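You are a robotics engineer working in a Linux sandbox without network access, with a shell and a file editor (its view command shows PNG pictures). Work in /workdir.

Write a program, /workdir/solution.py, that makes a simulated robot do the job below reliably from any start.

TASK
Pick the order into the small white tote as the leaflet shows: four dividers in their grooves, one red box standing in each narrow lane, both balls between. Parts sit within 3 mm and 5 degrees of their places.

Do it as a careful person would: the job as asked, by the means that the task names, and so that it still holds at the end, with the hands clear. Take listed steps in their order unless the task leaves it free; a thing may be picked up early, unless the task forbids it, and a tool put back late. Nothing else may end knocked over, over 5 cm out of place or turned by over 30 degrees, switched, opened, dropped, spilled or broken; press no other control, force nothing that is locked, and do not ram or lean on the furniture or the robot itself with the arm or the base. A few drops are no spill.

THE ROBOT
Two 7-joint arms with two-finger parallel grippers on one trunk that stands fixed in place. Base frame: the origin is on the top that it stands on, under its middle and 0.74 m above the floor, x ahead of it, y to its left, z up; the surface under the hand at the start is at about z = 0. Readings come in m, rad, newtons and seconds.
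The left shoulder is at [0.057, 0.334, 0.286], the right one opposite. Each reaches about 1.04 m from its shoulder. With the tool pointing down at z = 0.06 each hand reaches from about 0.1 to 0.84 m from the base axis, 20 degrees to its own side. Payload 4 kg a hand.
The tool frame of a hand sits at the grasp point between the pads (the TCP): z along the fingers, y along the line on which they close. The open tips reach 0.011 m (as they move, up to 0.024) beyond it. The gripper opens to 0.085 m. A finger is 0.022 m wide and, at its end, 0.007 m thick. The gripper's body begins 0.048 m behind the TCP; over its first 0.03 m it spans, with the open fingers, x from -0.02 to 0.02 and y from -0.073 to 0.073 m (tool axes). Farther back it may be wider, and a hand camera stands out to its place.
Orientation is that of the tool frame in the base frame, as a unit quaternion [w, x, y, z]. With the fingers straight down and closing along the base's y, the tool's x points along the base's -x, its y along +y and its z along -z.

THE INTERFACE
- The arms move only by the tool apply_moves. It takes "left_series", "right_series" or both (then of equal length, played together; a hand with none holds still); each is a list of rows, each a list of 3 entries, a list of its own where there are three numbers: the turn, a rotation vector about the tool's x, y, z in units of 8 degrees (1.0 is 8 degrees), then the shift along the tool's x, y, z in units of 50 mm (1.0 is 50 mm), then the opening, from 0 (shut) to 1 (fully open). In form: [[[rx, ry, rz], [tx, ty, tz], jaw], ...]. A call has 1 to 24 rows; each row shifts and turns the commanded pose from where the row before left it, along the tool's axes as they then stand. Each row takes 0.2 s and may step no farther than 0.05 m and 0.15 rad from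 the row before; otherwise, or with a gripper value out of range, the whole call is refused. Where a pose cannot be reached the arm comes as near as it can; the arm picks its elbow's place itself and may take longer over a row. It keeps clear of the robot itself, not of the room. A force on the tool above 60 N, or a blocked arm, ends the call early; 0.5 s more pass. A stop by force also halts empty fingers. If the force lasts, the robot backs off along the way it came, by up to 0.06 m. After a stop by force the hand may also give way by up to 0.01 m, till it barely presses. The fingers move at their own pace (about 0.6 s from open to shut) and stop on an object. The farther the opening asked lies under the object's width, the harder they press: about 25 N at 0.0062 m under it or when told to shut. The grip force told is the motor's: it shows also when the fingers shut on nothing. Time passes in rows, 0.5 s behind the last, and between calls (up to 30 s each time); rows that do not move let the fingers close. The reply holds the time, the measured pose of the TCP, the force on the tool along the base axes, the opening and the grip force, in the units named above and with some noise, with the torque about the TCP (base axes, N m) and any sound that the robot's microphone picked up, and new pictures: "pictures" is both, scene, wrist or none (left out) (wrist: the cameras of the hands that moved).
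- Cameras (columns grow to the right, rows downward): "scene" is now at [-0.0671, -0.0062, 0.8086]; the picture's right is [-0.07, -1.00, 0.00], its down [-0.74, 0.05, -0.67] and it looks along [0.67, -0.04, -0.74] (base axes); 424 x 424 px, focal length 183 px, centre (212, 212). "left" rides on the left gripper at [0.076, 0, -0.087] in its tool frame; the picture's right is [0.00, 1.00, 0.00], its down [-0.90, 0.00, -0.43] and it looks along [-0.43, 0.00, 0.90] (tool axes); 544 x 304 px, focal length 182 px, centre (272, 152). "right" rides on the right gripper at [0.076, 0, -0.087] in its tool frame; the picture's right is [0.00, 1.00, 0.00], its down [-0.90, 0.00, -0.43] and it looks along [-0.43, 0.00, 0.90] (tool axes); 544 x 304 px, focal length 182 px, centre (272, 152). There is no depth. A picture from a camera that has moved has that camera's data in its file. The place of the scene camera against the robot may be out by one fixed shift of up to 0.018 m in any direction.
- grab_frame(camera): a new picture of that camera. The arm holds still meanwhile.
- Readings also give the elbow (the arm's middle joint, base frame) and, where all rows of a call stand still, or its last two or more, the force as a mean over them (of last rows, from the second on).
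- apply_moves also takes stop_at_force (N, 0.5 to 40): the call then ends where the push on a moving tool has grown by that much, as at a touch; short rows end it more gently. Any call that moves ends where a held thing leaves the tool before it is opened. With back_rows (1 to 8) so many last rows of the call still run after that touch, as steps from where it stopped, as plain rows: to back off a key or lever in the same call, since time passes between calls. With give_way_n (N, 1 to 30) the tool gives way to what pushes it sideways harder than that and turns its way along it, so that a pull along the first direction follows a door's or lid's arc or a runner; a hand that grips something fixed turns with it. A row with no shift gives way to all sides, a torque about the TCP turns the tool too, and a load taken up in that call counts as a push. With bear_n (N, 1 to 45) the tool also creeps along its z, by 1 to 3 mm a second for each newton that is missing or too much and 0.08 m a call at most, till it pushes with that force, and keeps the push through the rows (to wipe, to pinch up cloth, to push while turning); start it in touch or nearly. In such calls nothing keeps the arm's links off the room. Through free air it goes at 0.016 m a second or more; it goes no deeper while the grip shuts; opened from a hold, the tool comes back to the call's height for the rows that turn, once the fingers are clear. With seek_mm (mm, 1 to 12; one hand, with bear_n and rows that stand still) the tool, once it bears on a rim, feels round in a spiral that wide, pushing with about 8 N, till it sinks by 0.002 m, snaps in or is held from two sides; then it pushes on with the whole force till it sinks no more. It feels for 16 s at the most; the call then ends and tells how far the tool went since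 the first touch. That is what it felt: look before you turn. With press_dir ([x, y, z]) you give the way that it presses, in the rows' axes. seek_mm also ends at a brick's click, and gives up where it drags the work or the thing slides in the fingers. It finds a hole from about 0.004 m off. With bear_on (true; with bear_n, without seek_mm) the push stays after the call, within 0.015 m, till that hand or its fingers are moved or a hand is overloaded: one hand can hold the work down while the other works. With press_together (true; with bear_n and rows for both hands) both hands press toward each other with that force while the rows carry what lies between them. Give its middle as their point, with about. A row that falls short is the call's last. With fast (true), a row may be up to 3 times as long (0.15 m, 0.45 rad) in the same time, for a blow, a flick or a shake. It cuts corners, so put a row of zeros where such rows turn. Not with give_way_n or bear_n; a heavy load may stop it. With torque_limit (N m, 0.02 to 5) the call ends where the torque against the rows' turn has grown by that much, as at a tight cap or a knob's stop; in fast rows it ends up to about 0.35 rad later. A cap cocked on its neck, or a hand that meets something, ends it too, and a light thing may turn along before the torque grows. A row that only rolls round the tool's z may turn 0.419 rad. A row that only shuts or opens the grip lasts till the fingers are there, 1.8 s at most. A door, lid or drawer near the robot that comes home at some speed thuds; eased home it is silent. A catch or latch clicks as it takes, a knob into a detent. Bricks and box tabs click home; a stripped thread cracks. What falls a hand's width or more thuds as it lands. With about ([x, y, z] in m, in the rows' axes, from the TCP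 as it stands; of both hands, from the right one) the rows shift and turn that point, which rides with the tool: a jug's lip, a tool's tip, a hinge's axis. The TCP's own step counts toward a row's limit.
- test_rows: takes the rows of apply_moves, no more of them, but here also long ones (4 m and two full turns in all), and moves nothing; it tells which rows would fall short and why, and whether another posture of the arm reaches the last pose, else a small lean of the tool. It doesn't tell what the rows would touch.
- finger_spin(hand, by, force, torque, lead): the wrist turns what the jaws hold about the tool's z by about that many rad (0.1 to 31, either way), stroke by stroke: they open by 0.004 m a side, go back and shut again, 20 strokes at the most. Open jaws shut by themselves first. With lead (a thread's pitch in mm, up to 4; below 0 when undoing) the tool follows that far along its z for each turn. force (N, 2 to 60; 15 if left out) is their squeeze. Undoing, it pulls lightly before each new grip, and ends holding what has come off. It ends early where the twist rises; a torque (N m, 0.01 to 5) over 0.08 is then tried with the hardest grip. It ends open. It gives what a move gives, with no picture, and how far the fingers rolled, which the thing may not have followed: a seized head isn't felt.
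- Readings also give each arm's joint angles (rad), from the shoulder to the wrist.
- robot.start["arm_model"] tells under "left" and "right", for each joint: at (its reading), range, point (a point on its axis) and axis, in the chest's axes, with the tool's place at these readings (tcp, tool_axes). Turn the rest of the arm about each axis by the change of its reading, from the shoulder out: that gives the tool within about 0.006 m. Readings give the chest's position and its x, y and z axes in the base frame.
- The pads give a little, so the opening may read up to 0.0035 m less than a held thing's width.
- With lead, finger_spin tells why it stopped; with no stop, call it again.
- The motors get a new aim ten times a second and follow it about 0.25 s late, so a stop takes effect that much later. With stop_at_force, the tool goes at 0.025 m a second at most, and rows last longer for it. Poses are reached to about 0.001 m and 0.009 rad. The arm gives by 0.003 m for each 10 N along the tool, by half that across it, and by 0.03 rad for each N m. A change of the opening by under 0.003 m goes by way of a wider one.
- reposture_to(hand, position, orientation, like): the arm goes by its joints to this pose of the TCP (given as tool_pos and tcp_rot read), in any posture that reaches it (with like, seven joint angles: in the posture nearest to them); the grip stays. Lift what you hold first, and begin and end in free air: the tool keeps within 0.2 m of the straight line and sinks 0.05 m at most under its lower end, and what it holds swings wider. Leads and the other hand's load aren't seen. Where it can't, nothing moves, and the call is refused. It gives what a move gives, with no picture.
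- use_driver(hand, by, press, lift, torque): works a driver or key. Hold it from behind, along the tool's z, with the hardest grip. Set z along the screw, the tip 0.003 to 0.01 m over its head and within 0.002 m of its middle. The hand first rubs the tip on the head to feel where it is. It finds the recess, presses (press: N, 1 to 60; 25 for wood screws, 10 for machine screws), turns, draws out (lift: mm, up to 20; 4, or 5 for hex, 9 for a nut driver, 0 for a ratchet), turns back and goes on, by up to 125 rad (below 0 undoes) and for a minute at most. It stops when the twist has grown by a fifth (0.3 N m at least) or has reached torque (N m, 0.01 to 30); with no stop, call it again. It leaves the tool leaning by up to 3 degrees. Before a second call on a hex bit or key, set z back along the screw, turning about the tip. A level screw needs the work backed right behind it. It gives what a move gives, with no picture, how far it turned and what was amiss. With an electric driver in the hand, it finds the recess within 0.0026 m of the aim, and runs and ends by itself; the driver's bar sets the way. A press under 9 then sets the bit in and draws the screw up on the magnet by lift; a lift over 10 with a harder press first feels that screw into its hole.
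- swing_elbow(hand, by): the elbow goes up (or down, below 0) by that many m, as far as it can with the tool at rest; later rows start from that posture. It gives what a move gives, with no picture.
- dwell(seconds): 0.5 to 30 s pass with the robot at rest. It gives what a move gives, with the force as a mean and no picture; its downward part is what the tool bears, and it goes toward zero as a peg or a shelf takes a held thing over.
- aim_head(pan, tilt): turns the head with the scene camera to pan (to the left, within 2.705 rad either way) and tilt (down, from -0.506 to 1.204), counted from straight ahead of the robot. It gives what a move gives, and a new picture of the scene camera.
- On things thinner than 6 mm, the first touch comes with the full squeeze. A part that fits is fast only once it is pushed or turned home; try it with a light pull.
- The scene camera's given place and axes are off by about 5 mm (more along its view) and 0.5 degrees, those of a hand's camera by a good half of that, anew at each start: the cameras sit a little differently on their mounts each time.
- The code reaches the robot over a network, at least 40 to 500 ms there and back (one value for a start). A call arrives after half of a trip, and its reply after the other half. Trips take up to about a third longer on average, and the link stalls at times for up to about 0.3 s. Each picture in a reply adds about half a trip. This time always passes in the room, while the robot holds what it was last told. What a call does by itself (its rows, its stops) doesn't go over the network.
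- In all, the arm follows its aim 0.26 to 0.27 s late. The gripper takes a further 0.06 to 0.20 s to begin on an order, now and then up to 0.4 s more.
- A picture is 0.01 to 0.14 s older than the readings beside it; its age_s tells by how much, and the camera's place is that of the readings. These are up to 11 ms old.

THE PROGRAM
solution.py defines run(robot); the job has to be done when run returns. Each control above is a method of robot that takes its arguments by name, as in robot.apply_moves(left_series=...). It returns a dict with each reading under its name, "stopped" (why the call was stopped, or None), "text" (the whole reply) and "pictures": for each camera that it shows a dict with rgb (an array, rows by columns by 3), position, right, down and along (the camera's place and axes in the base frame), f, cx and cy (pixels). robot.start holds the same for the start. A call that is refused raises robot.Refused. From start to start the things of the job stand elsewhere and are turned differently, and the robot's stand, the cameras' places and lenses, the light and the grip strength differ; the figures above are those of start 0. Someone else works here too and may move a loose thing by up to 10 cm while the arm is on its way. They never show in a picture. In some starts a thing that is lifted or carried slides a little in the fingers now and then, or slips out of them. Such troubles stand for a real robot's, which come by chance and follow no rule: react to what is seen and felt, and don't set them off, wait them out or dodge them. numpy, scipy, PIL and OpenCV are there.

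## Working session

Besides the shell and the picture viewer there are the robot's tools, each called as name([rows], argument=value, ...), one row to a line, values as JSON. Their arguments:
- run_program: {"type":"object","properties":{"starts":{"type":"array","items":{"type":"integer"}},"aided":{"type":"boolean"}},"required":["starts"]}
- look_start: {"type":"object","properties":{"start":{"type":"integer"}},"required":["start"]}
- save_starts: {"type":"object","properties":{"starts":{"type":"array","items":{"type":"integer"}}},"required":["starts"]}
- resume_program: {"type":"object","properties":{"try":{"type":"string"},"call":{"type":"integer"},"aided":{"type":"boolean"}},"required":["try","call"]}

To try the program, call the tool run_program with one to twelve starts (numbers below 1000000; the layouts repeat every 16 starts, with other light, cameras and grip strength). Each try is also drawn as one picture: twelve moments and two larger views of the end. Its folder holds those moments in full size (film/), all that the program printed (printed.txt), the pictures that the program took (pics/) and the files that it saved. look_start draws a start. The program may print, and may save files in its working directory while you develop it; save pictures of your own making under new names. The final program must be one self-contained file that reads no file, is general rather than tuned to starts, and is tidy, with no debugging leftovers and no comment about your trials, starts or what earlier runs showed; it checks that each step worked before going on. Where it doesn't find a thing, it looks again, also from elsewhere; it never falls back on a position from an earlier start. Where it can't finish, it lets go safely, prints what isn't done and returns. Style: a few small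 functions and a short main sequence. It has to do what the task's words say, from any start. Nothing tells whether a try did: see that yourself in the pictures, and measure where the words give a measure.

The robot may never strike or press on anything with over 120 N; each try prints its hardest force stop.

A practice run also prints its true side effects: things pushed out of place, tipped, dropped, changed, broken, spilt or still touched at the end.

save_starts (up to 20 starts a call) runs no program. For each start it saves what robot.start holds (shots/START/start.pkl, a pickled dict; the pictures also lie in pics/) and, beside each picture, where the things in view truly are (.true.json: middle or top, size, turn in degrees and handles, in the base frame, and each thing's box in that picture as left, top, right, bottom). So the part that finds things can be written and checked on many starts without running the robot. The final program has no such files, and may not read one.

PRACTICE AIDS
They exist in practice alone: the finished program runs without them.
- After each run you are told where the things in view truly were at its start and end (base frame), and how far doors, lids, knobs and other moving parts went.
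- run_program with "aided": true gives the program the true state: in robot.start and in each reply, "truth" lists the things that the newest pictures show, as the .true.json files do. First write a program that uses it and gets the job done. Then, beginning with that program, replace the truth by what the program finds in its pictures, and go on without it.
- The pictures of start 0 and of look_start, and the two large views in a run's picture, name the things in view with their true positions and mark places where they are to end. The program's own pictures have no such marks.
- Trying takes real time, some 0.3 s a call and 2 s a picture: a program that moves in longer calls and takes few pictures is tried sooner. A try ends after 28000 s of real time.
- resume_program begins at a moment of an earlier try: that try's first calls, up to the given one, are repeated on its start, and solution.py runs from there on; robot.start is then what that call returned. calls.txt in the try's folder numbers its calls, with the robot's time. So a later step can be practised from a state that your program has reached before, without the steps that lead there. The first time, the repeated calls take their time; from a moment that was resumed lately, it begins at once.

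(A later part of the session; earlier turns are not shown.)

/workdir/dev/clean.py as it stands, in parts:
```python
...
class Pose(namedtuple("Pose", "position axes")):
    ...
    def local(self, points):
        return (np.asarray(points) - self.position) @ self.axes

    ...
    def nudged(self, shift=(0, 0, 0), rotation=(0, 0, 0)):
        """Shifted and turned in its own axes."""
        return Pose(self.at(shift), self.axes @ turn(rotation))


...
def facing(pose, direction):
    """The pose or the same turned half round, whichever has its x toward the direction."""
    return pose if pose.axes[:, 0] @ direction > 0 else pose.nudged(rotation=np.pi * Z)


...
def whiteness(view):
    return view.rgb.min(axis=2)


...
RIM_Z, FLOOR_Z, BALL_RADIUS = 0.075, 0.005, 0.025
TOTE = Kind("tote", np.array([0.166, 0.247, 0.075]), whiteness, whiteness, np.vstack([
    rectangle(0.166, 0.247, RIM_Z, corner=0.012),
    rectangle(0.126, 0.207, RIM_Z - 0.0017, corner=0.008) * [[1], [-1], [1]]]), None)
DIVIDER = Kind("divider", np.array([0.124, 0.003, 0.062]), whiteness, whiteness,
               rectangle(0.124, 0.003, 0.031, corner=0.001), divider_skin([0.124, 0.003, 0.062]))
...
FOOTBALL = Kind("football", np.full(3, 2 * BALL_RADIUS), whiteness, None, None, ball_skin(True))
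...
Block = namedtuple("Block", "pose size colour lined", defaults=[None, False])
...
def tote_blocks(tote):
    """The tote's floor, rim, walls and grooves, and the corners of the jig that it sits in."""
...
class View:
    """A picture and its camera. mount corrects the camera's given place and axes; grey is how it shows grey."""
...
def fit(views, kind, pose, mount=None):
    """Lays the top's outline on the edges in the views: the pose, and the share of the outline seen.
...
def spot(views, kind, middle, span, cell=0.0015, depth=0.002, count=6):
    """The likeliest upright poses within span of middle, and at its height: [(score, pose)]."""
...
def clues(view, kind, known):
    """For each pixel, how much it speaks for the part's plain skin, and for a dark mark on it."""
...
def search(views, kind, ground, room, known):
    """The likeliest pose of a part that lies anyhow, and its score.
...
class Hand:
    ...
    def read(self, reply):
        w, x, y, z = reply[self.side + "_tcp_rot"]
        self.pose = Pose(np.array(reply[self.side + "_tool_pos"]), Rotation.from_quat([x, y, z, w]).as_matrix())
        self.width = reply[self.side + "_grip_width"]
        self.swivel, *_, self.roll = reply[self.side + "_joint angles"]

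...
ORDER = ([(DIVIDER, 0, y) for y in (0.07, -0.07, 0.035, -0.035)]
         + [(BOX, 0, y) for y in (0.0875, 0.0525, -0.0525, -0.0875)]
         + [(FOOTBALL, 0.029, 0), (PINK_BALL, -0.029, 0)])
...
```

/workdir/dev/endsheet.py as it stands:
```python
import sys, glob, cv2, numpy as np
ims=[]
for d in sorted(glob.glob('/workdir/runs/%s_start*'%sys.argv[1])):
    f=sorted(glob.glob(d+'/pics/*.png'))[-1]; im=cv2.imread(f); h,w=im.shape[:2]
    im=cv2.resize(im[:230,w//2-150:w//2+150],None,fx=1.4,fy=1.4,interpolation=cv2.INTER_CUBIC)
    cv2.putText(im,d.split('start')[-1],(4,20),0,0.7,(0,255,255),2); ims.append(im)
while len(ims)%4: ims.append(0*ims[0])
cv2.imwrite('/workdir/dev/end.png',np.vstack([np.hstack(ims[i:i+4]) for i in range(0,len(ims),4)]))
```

```bash
cd /workdir; ls runs/039_start129 | head; ls runs/039_start129/pics | wc -l; cat runs/039_start129/printed.txt; sed -n '300,420p' runs/039_start129/calls.txt | cut -c1-150
```

```text
calls.txt
film
film.png
pics
printed.txt
solution.py
310
Stopped: the football does not come to sit at its place. Not packed: football, pink ball
300 571.6 s grab_frame
301 586.5 s apply_moves
302 588.8 s apply_moves
303 590.2 s dwell
304 590.6 s grab_frame
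305 592.3 s apply_moves
306 593.6 s dwell
307 594.1 s grab_frame
308 595.8 s apply_moves
309 597.2 s dwell
310 597.8 s grab_frame
311 612.0 s apply_moves
312 613.2 s apply_moves
313 616.4 s apply_moves
314 617.9 s dwell
315 618.3 s grab_frame
316 620.2 s apply_moves
317 621.6 s dwell
318 622.0 s grab_frame
319 624.1 s apply_moves
320 625.5 s dwell
321 625.9 s grab_frame
322 640.3 s apply_moves
323 642.4 s apply_moves
324 643.8 s dwell
325 644.2 s grab_frame
326 646.0 s apply_moves
327 647.4 s dwell
328 647.8 s grab_frame
329 649.5 s apply_moves
330 650.9 s dwell
331 651.3 s grab_frame
332 666.1 s apply_moves
333 667.9 s apply_moves
334 670.5 s apply_moves
335 673.3 s apply_moves
336 674.5 s apply_moves
337 676.0 s apply_moves
338 677.3 s apply_moves
339 678.9 s apply_moves
340 680.2 s apply_moves
341 681.8 s apply_moves
342 683.1 s apply_moves
343 684.9 s apply_moves
344 686.3 s dwell
345 686.6 s grab_frame
346 689.4 s apply_moves
347 690.8 s dwell
348 691.2 s grab_frame
349 694.0 s apply_moves
350 695.4 s dwell
351 695.8 s grab_frame
352 712.7 s apply_moves
353 715.1 s apply_moves
354 716.5 s dwell
355 716.9 s grab_frame
356 718.4 s apply_moves
357 719.8 s dwell
358 720.2 s grab_frame
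359 722.0 s apply_moves
360 723.4 s dwell
361 723.8 s grab_frame
362 738.1 s apply_moves
363 739.3 s apply_moves
364 742.5 s apply_moves
365 743.9 s dwell
366 744.3 s grab_frame
367 746.2 s apply_moves
368 747.6 s dwell
369 748.0 s grab_frame
370 750.1 s apply_moves
371 751.5 s dwell
372 751.9 s grab_frame
373 766.0 s apply_moves
374 767.9 s apply_moves
375 769.3 s dwell
376 769.7 s grab_frame
377 771.5 s apply_moves
378 772.9 s dwell
379 773.3 s grab_frame
380 775.0 s apply_moves
381 776.4 s dwell
382 776.8 s grab_frame
383 792.2 s apply_moves
384 793.9 s apply_moves
385 796.4 s apply_moves
386 797.6 s apply_moves
387 800.4 s apply_moves
388 801.5 s apply_moves
389 802.7 s apply_moves
390 804.2 s apply_moves
391 805.8 s apply_moves
392 807.3 s apply_moves
393 808.5 s apply_moves
394 809.8 s apply_moves
395 811.1 s apply_moves
396 812.9 s apply_moves
397 814.3 s dwell
398 814.7 s grab_frame
399 816.6 s apply_moves
400 818.0 s dwell
401 818.4 s grab_frame
402 820.5 s apply_moves
403 821.9 s dwell
404 822.3 s grab_frame
405 840.7 s apply_moves
406 843.8 s apply_moves
407 845.2 s dwell
408 845.6 s grab_frame
409 847.4 s apply_moves
410 848.8 s dwell
411 849.2 s grab_frame
412 851.1 s apply_moves
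413 852.5 s dwell
414 852.9 s grab_frame
415 872.8 s apply_moves
416 874.0 s apply_moves
417 877.8 s apply_moves
418 879.2 s dwell
419 879.6 s grab_frame
420 881.7 s apply_moves
```

View /workdir/runs/039_start129/film.png

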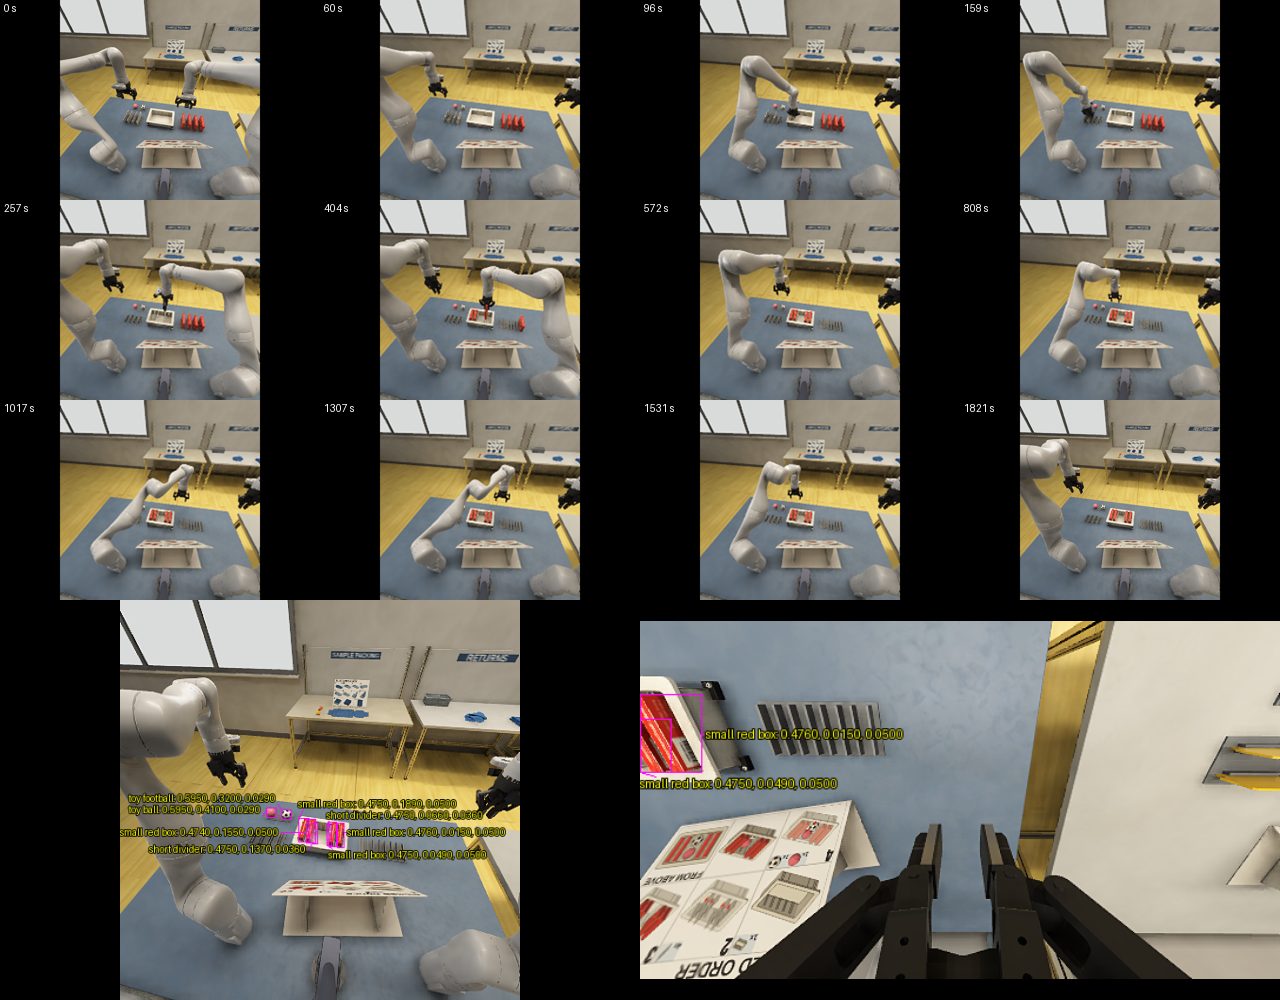

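```bash
cd /workdir && ls runs/039_start129/pics | grep png | tr '\n' ' ' | cut -c1-2500; echo; grep -n grab_frame runs/039_start129/calls.txt | awk '{print $1,$2}' | tr '\n' ';' | cut -c1-2600; cat dev/sheet.py; cat dev/verify.py
```

```text
000_left.png 000_right.png 000_scene.png 013_left.png 017_left.png 021_left.png 025_left.png 031_left.png 034_left.png 039_left.png 053_left.png 066_left.png 070_left.png 080_left.png 093_left.png 097_left.png 109_left.png 122_left.png 126_left.png 138_left.png 147_left.png 153_left.png 156_left.png 163_right.png 166_right.png 170_right.png 173_right.png 179_right.png 182_right.png 188_left.png 198_left.png 210_left.png 215_right.png 225_right.png 240_left.png 246_right.png 257_right.png 272_left.png 277_right.png 287_right.png 300_left.png 304_left.png 307_left.png 310_left.png 315_left.png 318_left.png 321_left.png 337_left.png 340_left.png 343_left.png 348_left.png 351_left.png 354_left.png 360_left.png 363_left.png 366_left.png 370_left.png 374_left.png 377_left.png 392_left.png 395_left.png 398_left.png 403_left.png 406_left.png 409_left.png 414_left.png 417_left.png 420_left.png 425_left.png 428_left.png 431_left.png 448_left.png 451_left.png 454_left.png 458_left.png 461_left.png 465_left.png 470_left.png 473_left.png 476_left.png 481_left.png 484_left.png 487_left.png 502_left.png 505_left.png 508_left.png 512_left.png 515_left.png 518_left.png 524_left.png 527_left.png 530_left.png 534_left.png 537_left.png 540_left.png 556_left.png 559_left.png 562_left.png 566_left.png 569_left.png 572_left.png 578_left.png 581_left.png 584_left.png 588_left.png 591_left.png 594_left.png 609_left.png 612_left.png 615_left.png 619_left.png 622_left.png 625_left.png 631_left.png 634_left.png 637_left.png 641_left.png 644_left.png 647_left.png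 664_left.png 667_left.png 670_left.png 674_left.png 677_left.png 680_left.png 686_left.png 689_left.png 692_left.png 696_left.png 699_left.png 702_left.png 717_left.png 720_left.png 723_left.png 727_left.png 730_left.png 733_left.png 738_left.png 741_left.png 744_left.png 749_left.png 752_left.png 755_left.png 769_left.png 772_left.png 775_left.png 779_left.png 783_left.png 786_left.png 791_left.png 794_left.png 797_left.png 801_left.png 804_left.png 807_left.png 

10:10 29.3;13:13 34.4;16:16 42.0;19:19 47.5;24:24 55.5;27:27 59.3;30:30 65.7;41:41 85.1;51:51 103.2;54:54 107.4;62:62 123.4;73:73 142.3;76:76 148.2;87:87 167.2;98:98 185.3;101:101 190.0;112:112 208.5;120:120 223.5;125:125 232.1;128:128 235.9;134:134 247.0;137:137 252.0;140:140 258.8;143:143 264.3;148:148 272.6;151:151 277.2;156:156 290.3;165:165 305.5;176:176 323.7;181:181 333.0;190:190 348.8;204:204 376.5;209:209 386.7;219:219 403.8;233:233 433.0;238:238 444.2;247:247 459.9;259:259 484.8;263:263 491.1;266:266 495.7;269:269 500.2;273:273 518.8;276:276 523.1;279:279 527.5;294:294 562.6;297:297 567.1;300:300 571.6;304:304 590.6;307:307 594.1;310:310 597.8;315:315 618.3;318:318 622.0;321:321 625.9;325:325 644.2;328:328 647.8;331:331 651.3;345:345 686.6;348:348 691.2;351:351 695.8;355:355 716.9;358:358 720.2;361:361 723.8;366:366 744.3;369:369 748.0;372:372 751.9;376:376 769.7;379:379 773.3;382:382 776.8;398:398 814.7;401:401 818.4;404:404 822.3;408:408 845.6;411:411 849.2;414:414 852.9;419:419 879.6;422:422 883.5;425:425 887.3;429:429 910.6;432:432 914.2;435:435 917.8;449:449 957.7;452:452 961.5;455:455 966.0;459:459 989.7;462:462 993.1;465:465 996.7;470:470 1023.7;473:473 1027.5;476:476 1031.4;480:480 1056.2;483:483 1059.8;486:486 1063.5;501:501 1105.5;504:504 1110.1;507:507 1114.6;511:511 1133.0;514:514 1136.5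;517:517 1140.0;522:522 1166.3;525:525 1170.1;528:528 1174.0;532:532 1198.1;535:535 1201.7;538:538 1205.3;552:552 1245.6;555:555 1250.1;558:558 1254.6;562:562 1279.7;565:565 1284.1;568:568 1287.6;573:573 1313.3;576:576 1317.2;579:579 1321.1;583:583 1344.7;586:586 1348.4;589:589 1352.7;605:605 1396.3;608:608 1400.0;611:611 1404.6;615:615 1428.8;618:618 1432.2;621:621 1435.8;626:626 1459.4;629:629 1463.3;632:632 1467.9;636:636 1490.4;639:639 1493.9;642:642 1497.5;656:656 1535.9;659:659 1539.7;662:662 1543.4;666:666 1567.2;669:669 1570.6;672:672 1574.2;677:677 1600.7;680:680 1604.5;683:683 1608.4;687:687 1631.1;690:690 1634.6;693:693 1639.0;707:707 1677.8;710:710 1681.7;713:713 1685.5;717:717 1708.9;720:720 1713.0;723:723 1716.6;728:728 1740.5;731:731 1744.4;734:734 1749.0;738:738 1771.3;741:741 1775.0;744:744 1778.5;
import sys, pickle
from PIL import Image, ImageDraw
def sheet(files,out,cols=2,scale=1.5,labels=None):
    ims=[Image.open(f).convert('RGB') if isinstance(f,str) else Image.fromarray(f) for f in files]
    w=int(max(i.width for i in ims)*scale); h=int(max(i.height for i in ims)*scale)
    W=Image.new('RGB',(w*cols,h*((len(ims)+cols-1)//cols)))
    for k,i in enumerate(ims):
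        i=i.resize((int(i.width*scale),int(i.height*scale)),Image.LANCZOS)
        ImageDraw.Draw(i).text((3,3),labels[k] if labels else (files[k].split('/')[-1] if isinstance(files[k],str) else str(k)),fill=(255,0,255))
        W.paste(i,(w*(k%cols),h*(k//cols)))
    W.save(out)
if __name__=='__main__':
    sheet(sys.argv[4:],sys.argv[1],int(sys.argv[2]),float(sys.argv[3]))
"""verify.py RUN: measures the end state in an unaided run's own last pictures; makes a sheet of the outer dividers."""
import sys, glob, json
exec(open('/workdir/solution_v2c.py').read())
np.set_printoptions(suppress=True, precision=1, linewidth=200)
def load(f):
    p=json.load(open(f[:-3]+'json')); p['rgb']=cv2.imread(f)[...,::-1]; return p
rows=[]
for d in sorted(glob.glob('/workdir/runs/%s*'%sys.argv[1])):
    F=[f for f in sorted(glob.glob(d+'/pics/*.png'),key=lambda f:int(f.split('/')[-1].split('_')[0])) if '/000_' not in f]
    F=[f for f in F if 'scene' not in f]; v=View(load(F[0])); _,tote=spot([v],TOTE,v.camera.position*[1,1,0],span=0.27,cell=0.003,depth=0.005,count=1)[0]; tote=facing(tote,tote.position)
    mount={}
    for side in ('left','right'):
        V=[View(load(f)) for f in F if side in f][:4]
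        if len(V)<4: continue
        t=facing(spot(V[:1],TOTE,tote.position,span=0.27,cell=0.003,depth=0.005,count=1)[0][1],tote.axes[:,0]); mount[side]=np.zeros(6)
        tote=fit(V,TOTE,fit(V[:1],TOTE,t)[0],mount=mount[side])[0]
    best={}; "-v" in sys.argv and print(tote.position*1000, heading_of(tote.axes)/DEG, {k:m*1000 for k,m in mount.items()})
    for f in F[-24:]:
        v=View(load(f),mount[f.split('_')[-1][:-4]]); c=tote.local(v.camera.position)
        for y in (0.0875,0.0525,-0.0525,-0.0875):
            if abs(c[1]-y)<0.009 and 0.285<c[2]<0.305: best[y]=v
    out=[]; ims=[]; dv={}
    for f in F:
        v=View(load(f),mount[f.split('_')[-1][:-4]]); c=tote.local(v.camera.position)
        for y in (0.07,0.035,-0.035,-0.07):
            if abs(c[1]-y)<0.006 and 0.26<c[2]<0.275 and abs(abs(c[0])-0.057)<0.012: dv[y]=v
    for y,v in sorted(dv.items(),reverse=True):
        t=fit([v],TOTE,fit([v],TOTE,tote)[0])[0]; p,seen=fit([v],DIVIDER,t.nudged([0,y,0.036])); out.append('d%+.1f'%((t.local(p.position)[1]-y)*1000)+'?'*bool(seen<.45))
    for y,v in sorted(best.items(),reverse=True):
        t=fit([v],TOTE,fit([v],TOTE,tote)[0])[0]; b,_=fit([v],BOX,t.nudged([0,y,0.05])); e=(t.local(b.position)-[0,y,0.05])*1000
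        out.append('b%.1f'%np.linalg.norm(e[:2]))
        if abs(y)>0.08:
            yd=np.sign(y)*0.07
            m=v.project(t.at([0,yd,0.067])).astype(int); im=cv2.getRectSubPix(v.rgb,(60,130),tuple(map(float,m)))
            ims.append(cv2.resize(np.uint8(255*im[...,::-1]),None,fx=2.2,fy=2.2,interpolation=cv2.INTER_CUBIC))
    print(d.split('start')[-1],*out); im=np.hstack(ims+[0*ims[0]]*(2-len(ims))); cv2.putText(im,d.split('start')[-1],(4,20),0,0.7,(255,255,0),2); rows.append(im)
while len(rows)%6: rows.append(0*rows[0])
cv2.imwrite('/workdir/dev/end2.png',np.vstack([np.hstack(rows[i:i+6]) for i in range(0,len(rows),6)]))
```

```bash
cd /workdir && P=runs/039_start129/pics; python dev/sheet.py dev/s1.png 3 0.9 $P/304_left.png $P/307_left.png $P/310_left.png $P/315_left.png $P/318_left.png $P/321_left.png $P/337_left.png $P/340_left.png $P/343_left.png $P/348_left.png $P/351_left.png $P/354_left.png $P/360_left.png $P/363_left.png $P/366_left.png $P/370_left.png $P/374_left.png $P/377_left.png
```

```text
(no output)
```

View /workdir/dev/s1.png

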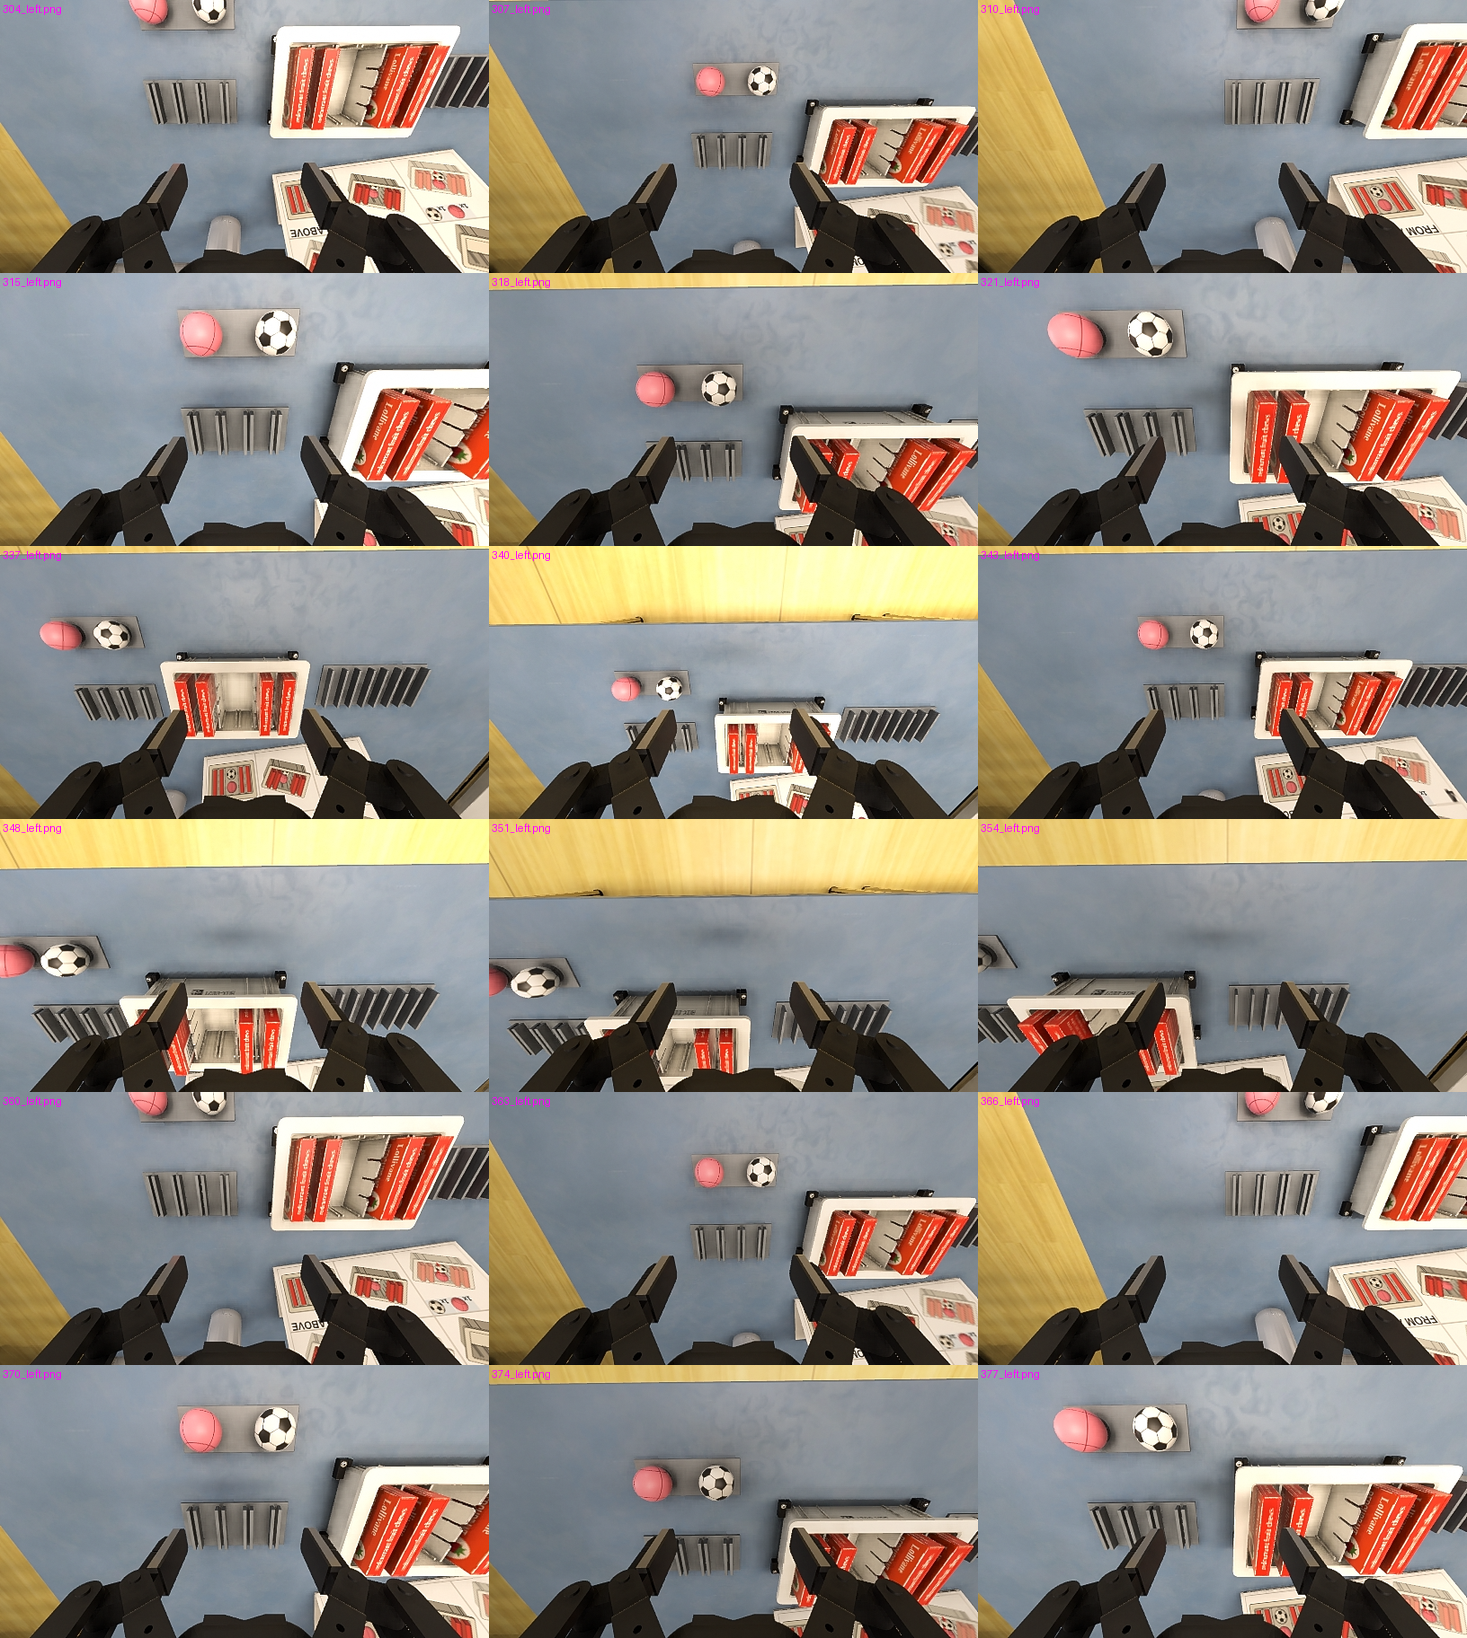

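```bash
cd /workdir && cat > dev/off.py <<'E'
"""Offline helpers for unaided runs: Off(run_dir, source) gives views with the fitted mount and the tote."""
import sys, glob, json, os
SRC=os.environ.get('SRC','/workdir/dev/clean.py')
exec(open(SRC).read())
np.set_printoptions(suppress=True, precision=3, linewidth=200)
def load(f):
    p=json.load(open(f[:-3]+'json')); p['rgb']=cv2.imread(f)[...,::-1]; return p
class Off:
    def __init__(s,d):
        s.d=d='/workdir/runs/'+d
        F=[f for f in sorted(glob.glob(d+'/pics/*.png'),key=lambda f:int(f.split('/')[-1].split('_')[0])) if '/000_' not in f and 'scene' not in f]
        s.F=F; v=View(load(F[0])); _,tote=spot([v],TOTE,v.camera.position*[1,1,0],span=0.27,cell=0.003,depth=0.005,count=1)[0]; tote=facing(tote,tote.position)
        s.mount={}; s.grey={}
        for side in ('left','right'):
            G=[f for f in F if side in f][:4]
            if len(G)<4: continue
            s.grey[side]=np.median(load(G[0])['rgb'],axis=(0,1))
            V=[View(load(f),grey=s.grey[side]) for f in G]
            t=facing(spot(V[:1],TOTE,tote.position,span=0.27,cell=0.003,depth=0.005,count=1)[0][1],tote.axes[:,0]); s.mount[side]=np.zeros(6)
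            tote=fit(V,TOTE,fit(V[:1],TOTE,t)[0],mount=s.mount[side])[0]
        s.tote=tote
    def view(s,n):
        f=n if isinstance(n,str) else [f for f in s.F if int(f.split('/')[-1].split('_')[0])==n][0]
        side=f.split('_')[-1][:-4]
        return View(load(f),s.mount[side],s.grey[side])
    def known(s):
        parts=[Block(s.tote.nudged((x,y,FLOOR_Z+k.size[2]/2)),k.size,k.colour,k is DIVIDER) for k,x,y in ORDER[:8]]
        return tote_blocks(s.tote)+parts+[Block(s.tote.nudged(-0.26*X),np.array([0.3,0.5,0]),whiteness,True)]
E
cat > dev/t129.py <<'E'
exec(open('/workdir/dev/off.py').read())
o=Off('039_start129'); print(o.tote.position, o.grey)
for ns in ([304,307,310],[315,318,321],[337,340,343],[348,351,354],[360,363,366],[370,374,377],[392,395,398],[403,406,409]):
    V=[o.view(n) for n in ns]
    c=np.mean([o.tote.local(v.camera.position) for v in V],axis=0)
    print(ns,'cam',c, 'median tone',[round(float(np.median(whiteness(v))),2) for v in V])
ims=[]
for n in (304,307,310,315,318,321,348,351,354):
    v=o.view(n); c=clues(v,FOOTBALL,o.known()); ims.append(np.uint8(np.dstack([c[...,1]*255,(c[...,0].clip(-1,1)+1)*127,(c[...,0].clip(-1,1)+1)*127])))
cv2.imwrite('/workdir/dev/s2.png',np.vstack([np.hstack(ims[i:i+3]) for i in (0,3,6)])[...,::-1])
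for ns,g,room in (([304,307,310],(0.03,0.27),(0.14,0.15,0.03)),([315,318,321],(0.12,0.22),(0.06,0.06,0.03)),([337,340,343],(0.14,0),(0.14,0.15,0.03))):
    V=[o.view(n) for n in ns]
    for _ in range(2):
        p,s=search(V,FOOTBALL,o.tote.nudged([*g,0]),room,o.known()); print(ns,o.tote.local(p.position),round(s,3))
E
time python dev/t129.py
```

```text
[0.475 0.103 0.   ] {'left': array([151., 153., 160.]), 'right': array([150., 154., 163.])}
[304, 307, 310] cam [0.082 0.268 0.331] median tone [0.53, 0.49, 0.49]
[315, 318, 321] cam [0.146 0.195 0.25 ] median tone [0.57, 0.49, 0.53]
[337, 340, 343] cam [0.203 0.085 0.329] median tone [0.51, 0.57, 0.49]
[348, 351, 354] cam [ 0.242 -0.108  0.25 ] median tone [0.57, 0.5, 0.5]
[360, 363, 366] cam [0.081 0.268 0.33 ] median tone [0.48, 0.46, 0.5]
[370, 374, 377] cam [0.15  0.195 0.249] median tone [0.51, 0.45, 0.54]
[392, 395, 398] cam [0.209 0.084 0.33 ] median tone [0.46, 0.48, 0.51]
[403, 406, 409] cam [ 0.243 -0.104  0.254] median tone [0.59, 0.51, 0.57]
[304, 307, 310] [0.111 0.145 0.025] 0.204
[304, 307, 310] [0.109 0.149 0.025] 0.197
[315, 318, 321] [0.12  0.218 0.03 ] 0.813
[315, 318, 321] [0.12  0.218 0.029] 0.813
[337, 340, 343] [ 0.19  -0.127  0.033] 0.266
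[337, 340, 343] [ 0.189 -0.127  0.033] 0.266
real	1m55.291s
user	2m26.677s
sys	0m6.300s
```

View /workdir/dev/s2.png

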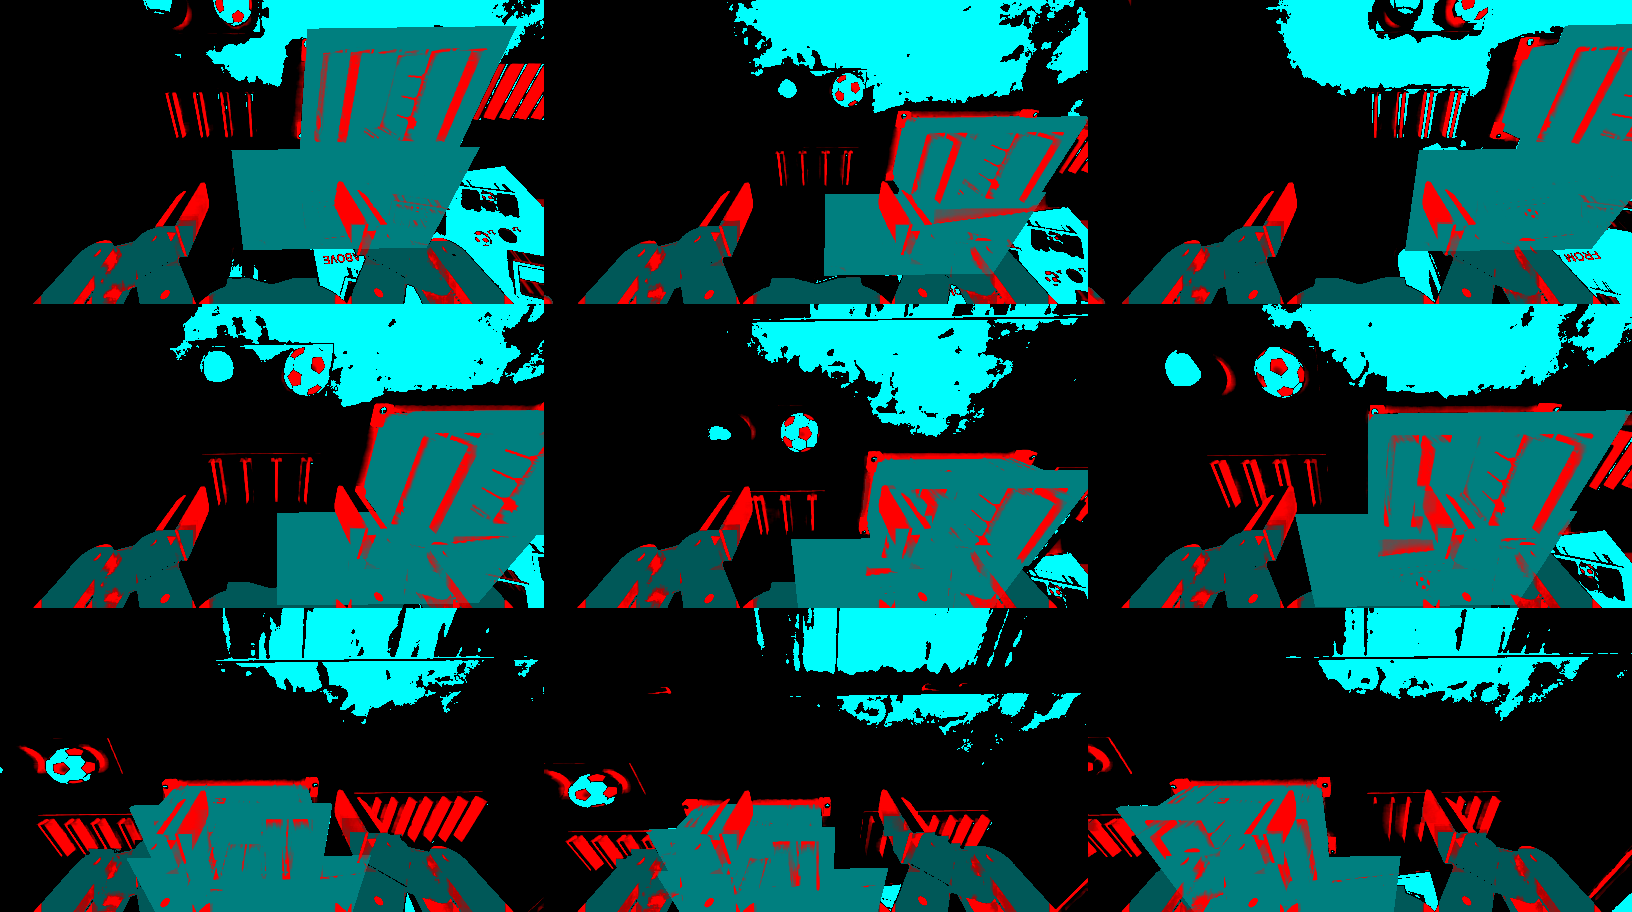

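```bash
cd /workdir; nproc; free -g | head -2; python dev/verify.py 039_start; python dev/endsheet.py 039; cat dev/t_part.py | head -40; cat dev/t_ball.py | head -30
```

```text
2
               total        used        free      shared  buff/cache   available
Mem:               3           0           3           0           0           3
124 d+0.5 d+0.5 d+0.5 d+0.7 b1.4 b0.3 b0.6 b1.4
125 d+0.2 d+0.1 d-0.3 d+0.5 b0.4 b0.7 b0.9 b0.6
126 d+0.2 d+0.2 d+0.5 d-0.3 b0.9 b1.0 b0.5 b1.2
127 d-0.1 d+0.4 d+0.7 d+0.3 b1.3 b1.7 b0.9 b1.9
128 d-0.6 d-0.7 d+0.7 d-0.3 b1.3 b0.6 b0.6 b0.5
129 d-0.5 d+0.7 d-0.6 d-0.5
from cases import *
want=sys.argv[1:]; ims=[];lab=[]
for r,k,idx in cases():
    if k not in want: continue
    kind=KINDS[k]; tote,known,stray=scene(r,idx); stray=[t for kk,t in stray if kk is kind] if not is_ball(kind) else [t for i in idx for t in r.truth(i,key(kind))][:1]
    if len(stray)>1: continue
    views=[r.view(i) for i in idx]; y=tote.local(views[1].camera.position)[1]
    t0=time.time(); p,s=search(views,kind,tote.nudged([.03,y,0]),(.14,.15,.1),known); t=stray[0] if stray else None
    print(r.name[4:],idx[1],k,'%.2f'%s,t and tote.local(t['centre'])*1000,'err',t and (p.position-t['centre'])*1000,'tilt %.0f'%(np.arccos(abs(p.axes[2,1]))/DEG),t and t['tilt'],'%.0fs'%(time.time()-t0),flush=True)
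from cases import *
kind=KINDS[sys.argv[1]]
def go(r,idx,mid,span,tag):
    tote,known,_=scene(r,idx); t=[t for i in idx for t in r.truth(i,key(kind))]
    if tag=='tote':
        seen=fit([r.view(idx[0])],TOTE,tote)[0]; t=[{'centre':seen.at(tote.local(t[0]['centre']))}]
    t0=time.time(); p,s=search([r.view(i) for i in idx],kind,Pose(mid(tote,t),tote.axes),span,known)
    return '%s %.2f %s'%(tag,s,(p.position-t[0]['centre'])*1000 if t else 'none')
for d in sorted(glob.glob('/workdir/runs/012_*')):
    r=Run(d.split('/')[-1]); f=[(op,i) for op,k,i,l in r.fits if k==kind.name]
    if len(f)<2 or f[1][0]!='fit': continue
    list(r.calibrate()); n=len(r.pics); t0=time.time()
    print(r.name[4:], go(r,[f[0][1]-1,f[0][1]],lambda T,t:T.at([.06,.27,0]),(.17,.15,.1),'survey'), go(r,[f[1][1]-1,f[1][1]],lambda T,t:np.array(t[0]['centre'])*[1,1,0],(.02,.02,.02),'close'),
       go(r,[n-2] if kind is FOOTBALL else [n-1],lambda T,t:T.at([0,0,.005]),(.04,.012,0),'tote'), go(r,[f[0][1]-1,f[0][1]],lambda T,t:T.at([-.03,.2,0]),(.08,.15,.1),'empty')[:11],'%.0fs'%(time.time()-t0),flush=True)Traceback (most recent call last):
  File "/workdir/dev/verify.py", line 36, in <module>
    print(d.split('start')[-1],*out); im=np.hstack(ims+[0*ims[0]]*(2-len(ims))); cv2.putText(im,d.split('start')[-1],(4,20),0,0.7,(255,255,0),2); rows.append(im)
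                                                          ~~~^^^
IndexError: list index out of range
```

View /workdir/dev/end.png

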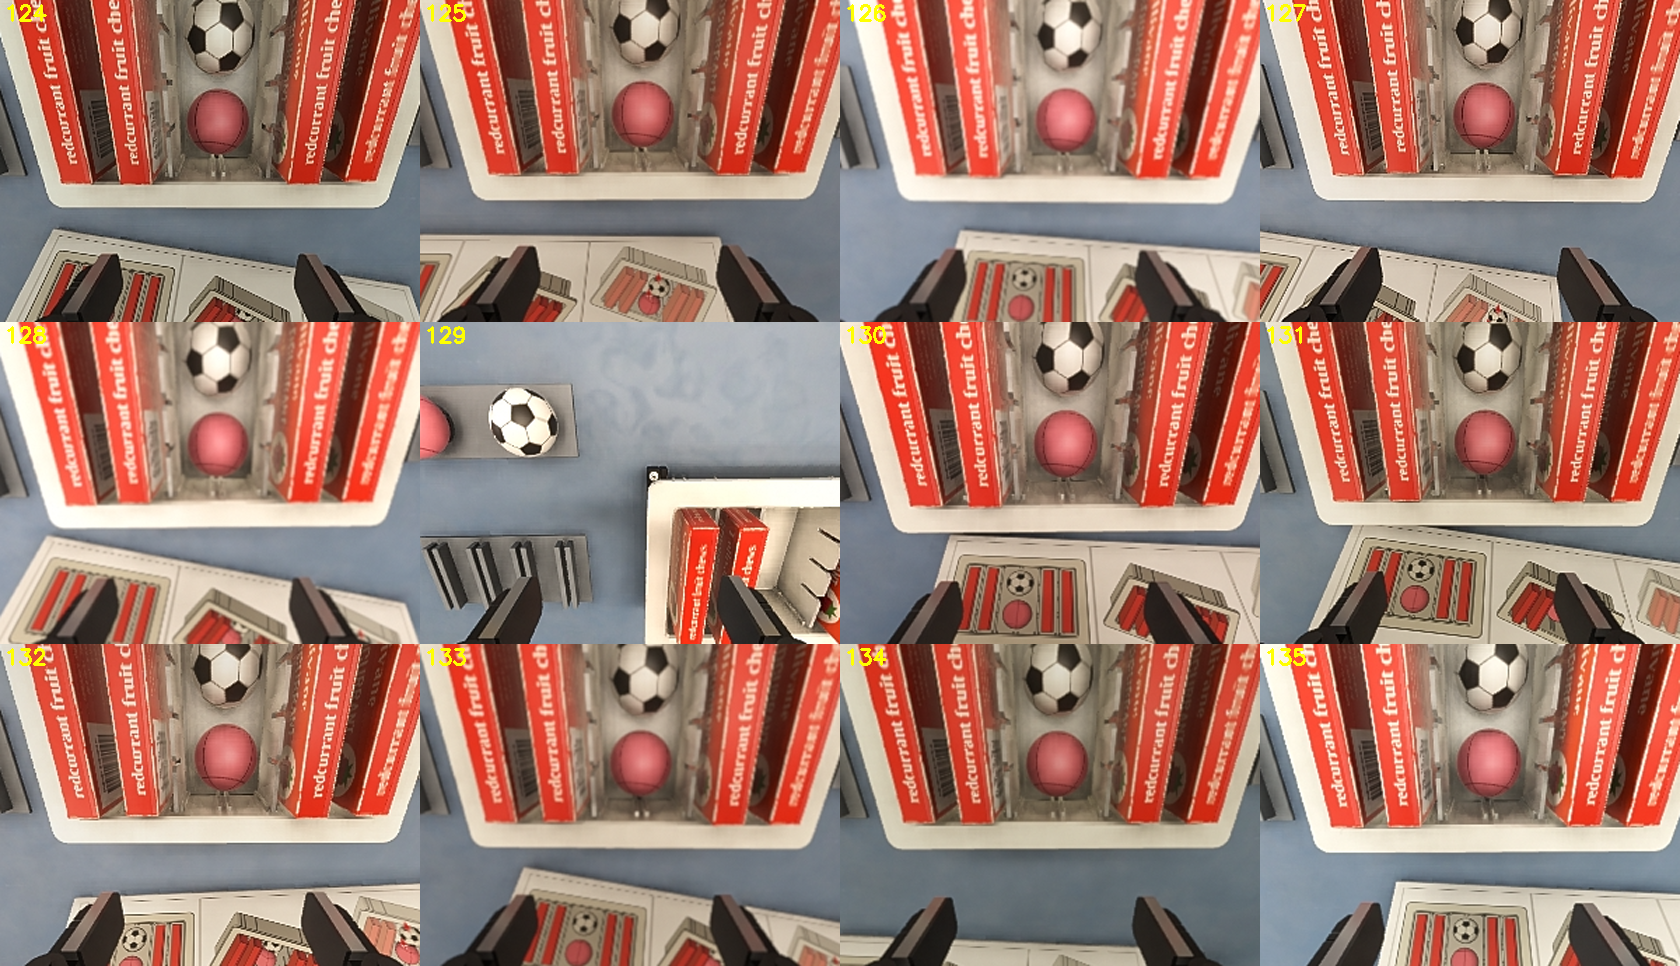

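```bash
cd /workdir && sed -i 's/; im=np.hstack(ims+\[0\*ims\[0\]\]\*(2-len(ims)))/; ims=ims or [np.zeros((286,132,3),np.uint8)]; im=np.hstack(ims+[0*ims[0]]*(2-len(ims)))/' dev/verify.py && python dev/verify.py 039_start13
cat > dev/trail.py <<'E'
"""trail.py RUN...: where the camera was for each picture of an unaided run (tote frame, mm)."""
exec(open('/workdir/dev/off.py').read())
for d in sys.argv[1:]:
    o=Off(d); out=[]
    for f in o.F:
        p=json.load(open(f[:-3]+'json')); c=o.tote.local(p['position'])*1000
        out.append('%s%s(%d,%d,%d)'%(f.split('/')[-1].split('_')[0],f.split('_')[-1][0],*c))
    print(d,' '.join(out[4:]))
E
python dev/trail.py 039_start124 039_start125 039_start132
```

```text
130 d+0.1 d+0.6 d-0.0 b1.0 b1.0 b0.7 b0.7
131 d+0.9 d+0.4 d+0.3 d-0.7 b0.6 b0.4 b0.8 b0.2
132 d-0.7 d-0.2 d+0.1 d-0.7 b1.4 b1.3 b1.0 b1.3
133 d+0.5 d-0.1 d+0.2 d+0.3 b1.6 b1.0 b1.9 b0.8
134 d-0.5 d+0.7 d+0.2 d+0.4 b0.8 b1.2 b0.8 b1.2
135 d+0.5 d+0.5 d+0.3 d+0.3 b0.6 b0.9 b0.3 b1.1
039_start124 031l(101,207,364) 034l(100,345,368) 039l(24,212,267) 051l(77,71,258) 068l(58,69,268) 071l(22,251,264) 085l(80,-68,255) 101r(42,-81,373) 105r(26,-26,315) 109r(-2,35,316) 112r(29,60,273) 116r(57,-68,266) 122l(24,305,265) 131l(74,35,258) 145l(59,36,266) 148l(18,341,266) 161l(76,-31,257) 177r(54,-35,265) 183l(79,196,379) 187l(79,336,380) 193r(82,-345,379) 197r(84,-202,378) 200r(56,-210,296) 218l(62,84,295) 222l(39,-41,319) 225l(45,40,320) 228l(59,-30,295) 235r(12,-101,330) 238r(132,0,329) 241r(12,94,331) 246r(14,45,259) 249r(81,-16,258) 252r(14,-73,261) 269l(249,89,224) 276l(59,85,293) 280l(43,-42,319) 284l(43,42,319) 290r(15,-102,329) 293r(129,-3,329) 296r(14,100,332) 302l(232,89,288) 312l(77,88,301) 322l(60,85,294) 329r(80,-343,379) 332r(85,-203,381) 335r(62,-263,293) 344r(81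,52,300) 356l(59,50,294) 362r(60,-315,296) 372r(80,-54,297) 385r(61,-54,294) 388r(55,-374,297) 399r(78,-90,299) 410r(59,-91,294) 416l(44,168,329) 419l(155,264,329) 423l(47,368,330) 427l(132,331,248) 430l(204,268,249) 433l(134,211,250) 444l(108,-2,237) 456r(58,-15,244) 459r(26,7,246) 465l(46,166,330) 468l(158,267,328) 471l(44,369,329) 476l(134,418,254) 479l(201,360,247) 482l(131,302,250) 493l(51,0,236) 507r(27,-16,243) 510r(-4,8,246) 515l(58,86,294) 519l(58,49,294) 524r(58,-52,296) 527r(60,-89,294) 531r(62,-13,245) 534r(23,5,245) 538r(34,-12,244) 541r(-4,4,243)
039_start125 031l(84,204,366) 034l(84,346,365) 038l(22,209,267) 051l(75,70,258) 068r(44,-79,374) 072r(29,-26,314) 076r(5,36,315) 080r(35,62,275) 083r(58,70,266) 087r(21,248,268) 100r(79,-68,259) 109r(59,-69,266) 115l(22,301,267) 127l(76,38,259) 141r(56,36,267) 147l(22,340,266) 156l(76,-32,261) 171r(56,-32,269) 178l(79,202,380) 181l(78,339,379) 188r(82,-338,380) 191r(80,-198,380) 195r(58,-206,295) 206r(75,90,299) 215r(58,88,295) 219r(61,-264,294) 229r(75,53,299) 241r(59,54,294) 245r(60,-320,292) 254r(74,-52,300) 264r(59,-50,294) 267r(59,-373,292) 279r(59,-88,293) 283r(42,-38,320) 286r(42,41,320) 291r(15,-98,331) 294r(125,0,330) 297r(15,101,328) 302r(80,-338,381) 306r(84,-198,379) 309r(56,-374,295) 317r(78,-86,297) 327r(59,-85,295) 333l(45,172,329) 336l(152,272,331) 340l(42,371,331) 344l(131,331,247) 347l(201,270,249) 350l(132,208,249) 360l(105,2,236) 371r(62,-9,244) 374r(22,10,244) 380l(45,173,330) 384l(151,272,330) 387l(43,371,329) 391l(131,421,249) 394l(199,360,250) 397l(131,300,250) 406l(48,0,237) 417r(33,-9,244) 421r(-6,11,244) 425r(58,89,295) 428r(58,53,295) 431r(59,-52,294) 448r(59,-51,294) 451r(59,-86,295) 455r(63,-8,244) 458r(21,12,244) 462r(33,-8,244) 465r(-6,12,245)
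039_start132 029l(85,194,362) 032l(83,338,368) 036l(21,207,267) 047l(78,68,257) 061l(57,71,265) 064l(19,247,268) 076l(79,-70,252) 093r(44,-80,378) 097r(27,-30,312) 101r(2,34,316) 104r(32,57,274) 108r(56,-70,267) 114l(18,299,267) 126l(77,34,257) 136l(58,33,267) 140l(24,339,270) 153l(71,-35,259) 170r(60,-34,267) 177l(82,199,378) 180l(75,336,382) 187r(83,-344,382) 190r(76,-202,379) 193r(62,-208,297) 203r(77,87,299) 221l(57,86,290) 227r(59,-266,299) 238r(76,50,300) 249l(57,51,293) 254r(60,-323,295) 266r(75,-53,298) 277r(56,-55,294) 293r(57,-55,293) 297r(54,-373,296) 307r(58,-87,295) 311r(40,-42,318) 315r(40,38,322) 319r(15,-102,331) 322r(120,-3,329) 325r(15,98,328) 331r(78,-340,382) 334r(78,-203,379) 337r(59,-373,294) 348r(73,-88,298) 358r(57,-89,295) 365l(44,167,326) 368l(152,266,329) 371l(44,369,329) 375l(132,331,248) 379l(203,268,248) 382l(134,212,247) 393l(107,-1,235) 405r(59,-12,243) 409r(24,8,244) 415l(43,168,326) 418l(154,268,329) 421l(44,366,329) 426l(130,420,254) 429l(201,361,245) 432l(131,298,247) 443l(45,-4,234) 459r(32,-4,241) 462r(-7,6,246) 468l(55,89,293) 471l(58,50,291) 476r(58,-52,294) 479r(55,-89,295) 483r(58,-15,247) 486r(19,8,242) 491r(32,-9,244) 494r(-9,8,246)
```

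```bash
cd /workdir && P=runs/039_start124/pics; Q=runs/039_start125/pics; R=runs/039_start132/pics; python dev/sheet.py dev/s1.png 3 0.8 $P/200_right.png $P/222_left.png $P/249_right.png $P/269_left.png $P/284_left.png $P/293_right.png $P/302_left.png $P/312_left.png $P/322_left.png $Q/267_right.png $Q/283_right.png $Q/309_right.png $R/297_right.png $R/311_right.png $R/337_right.png
```

```text
(no output)
```

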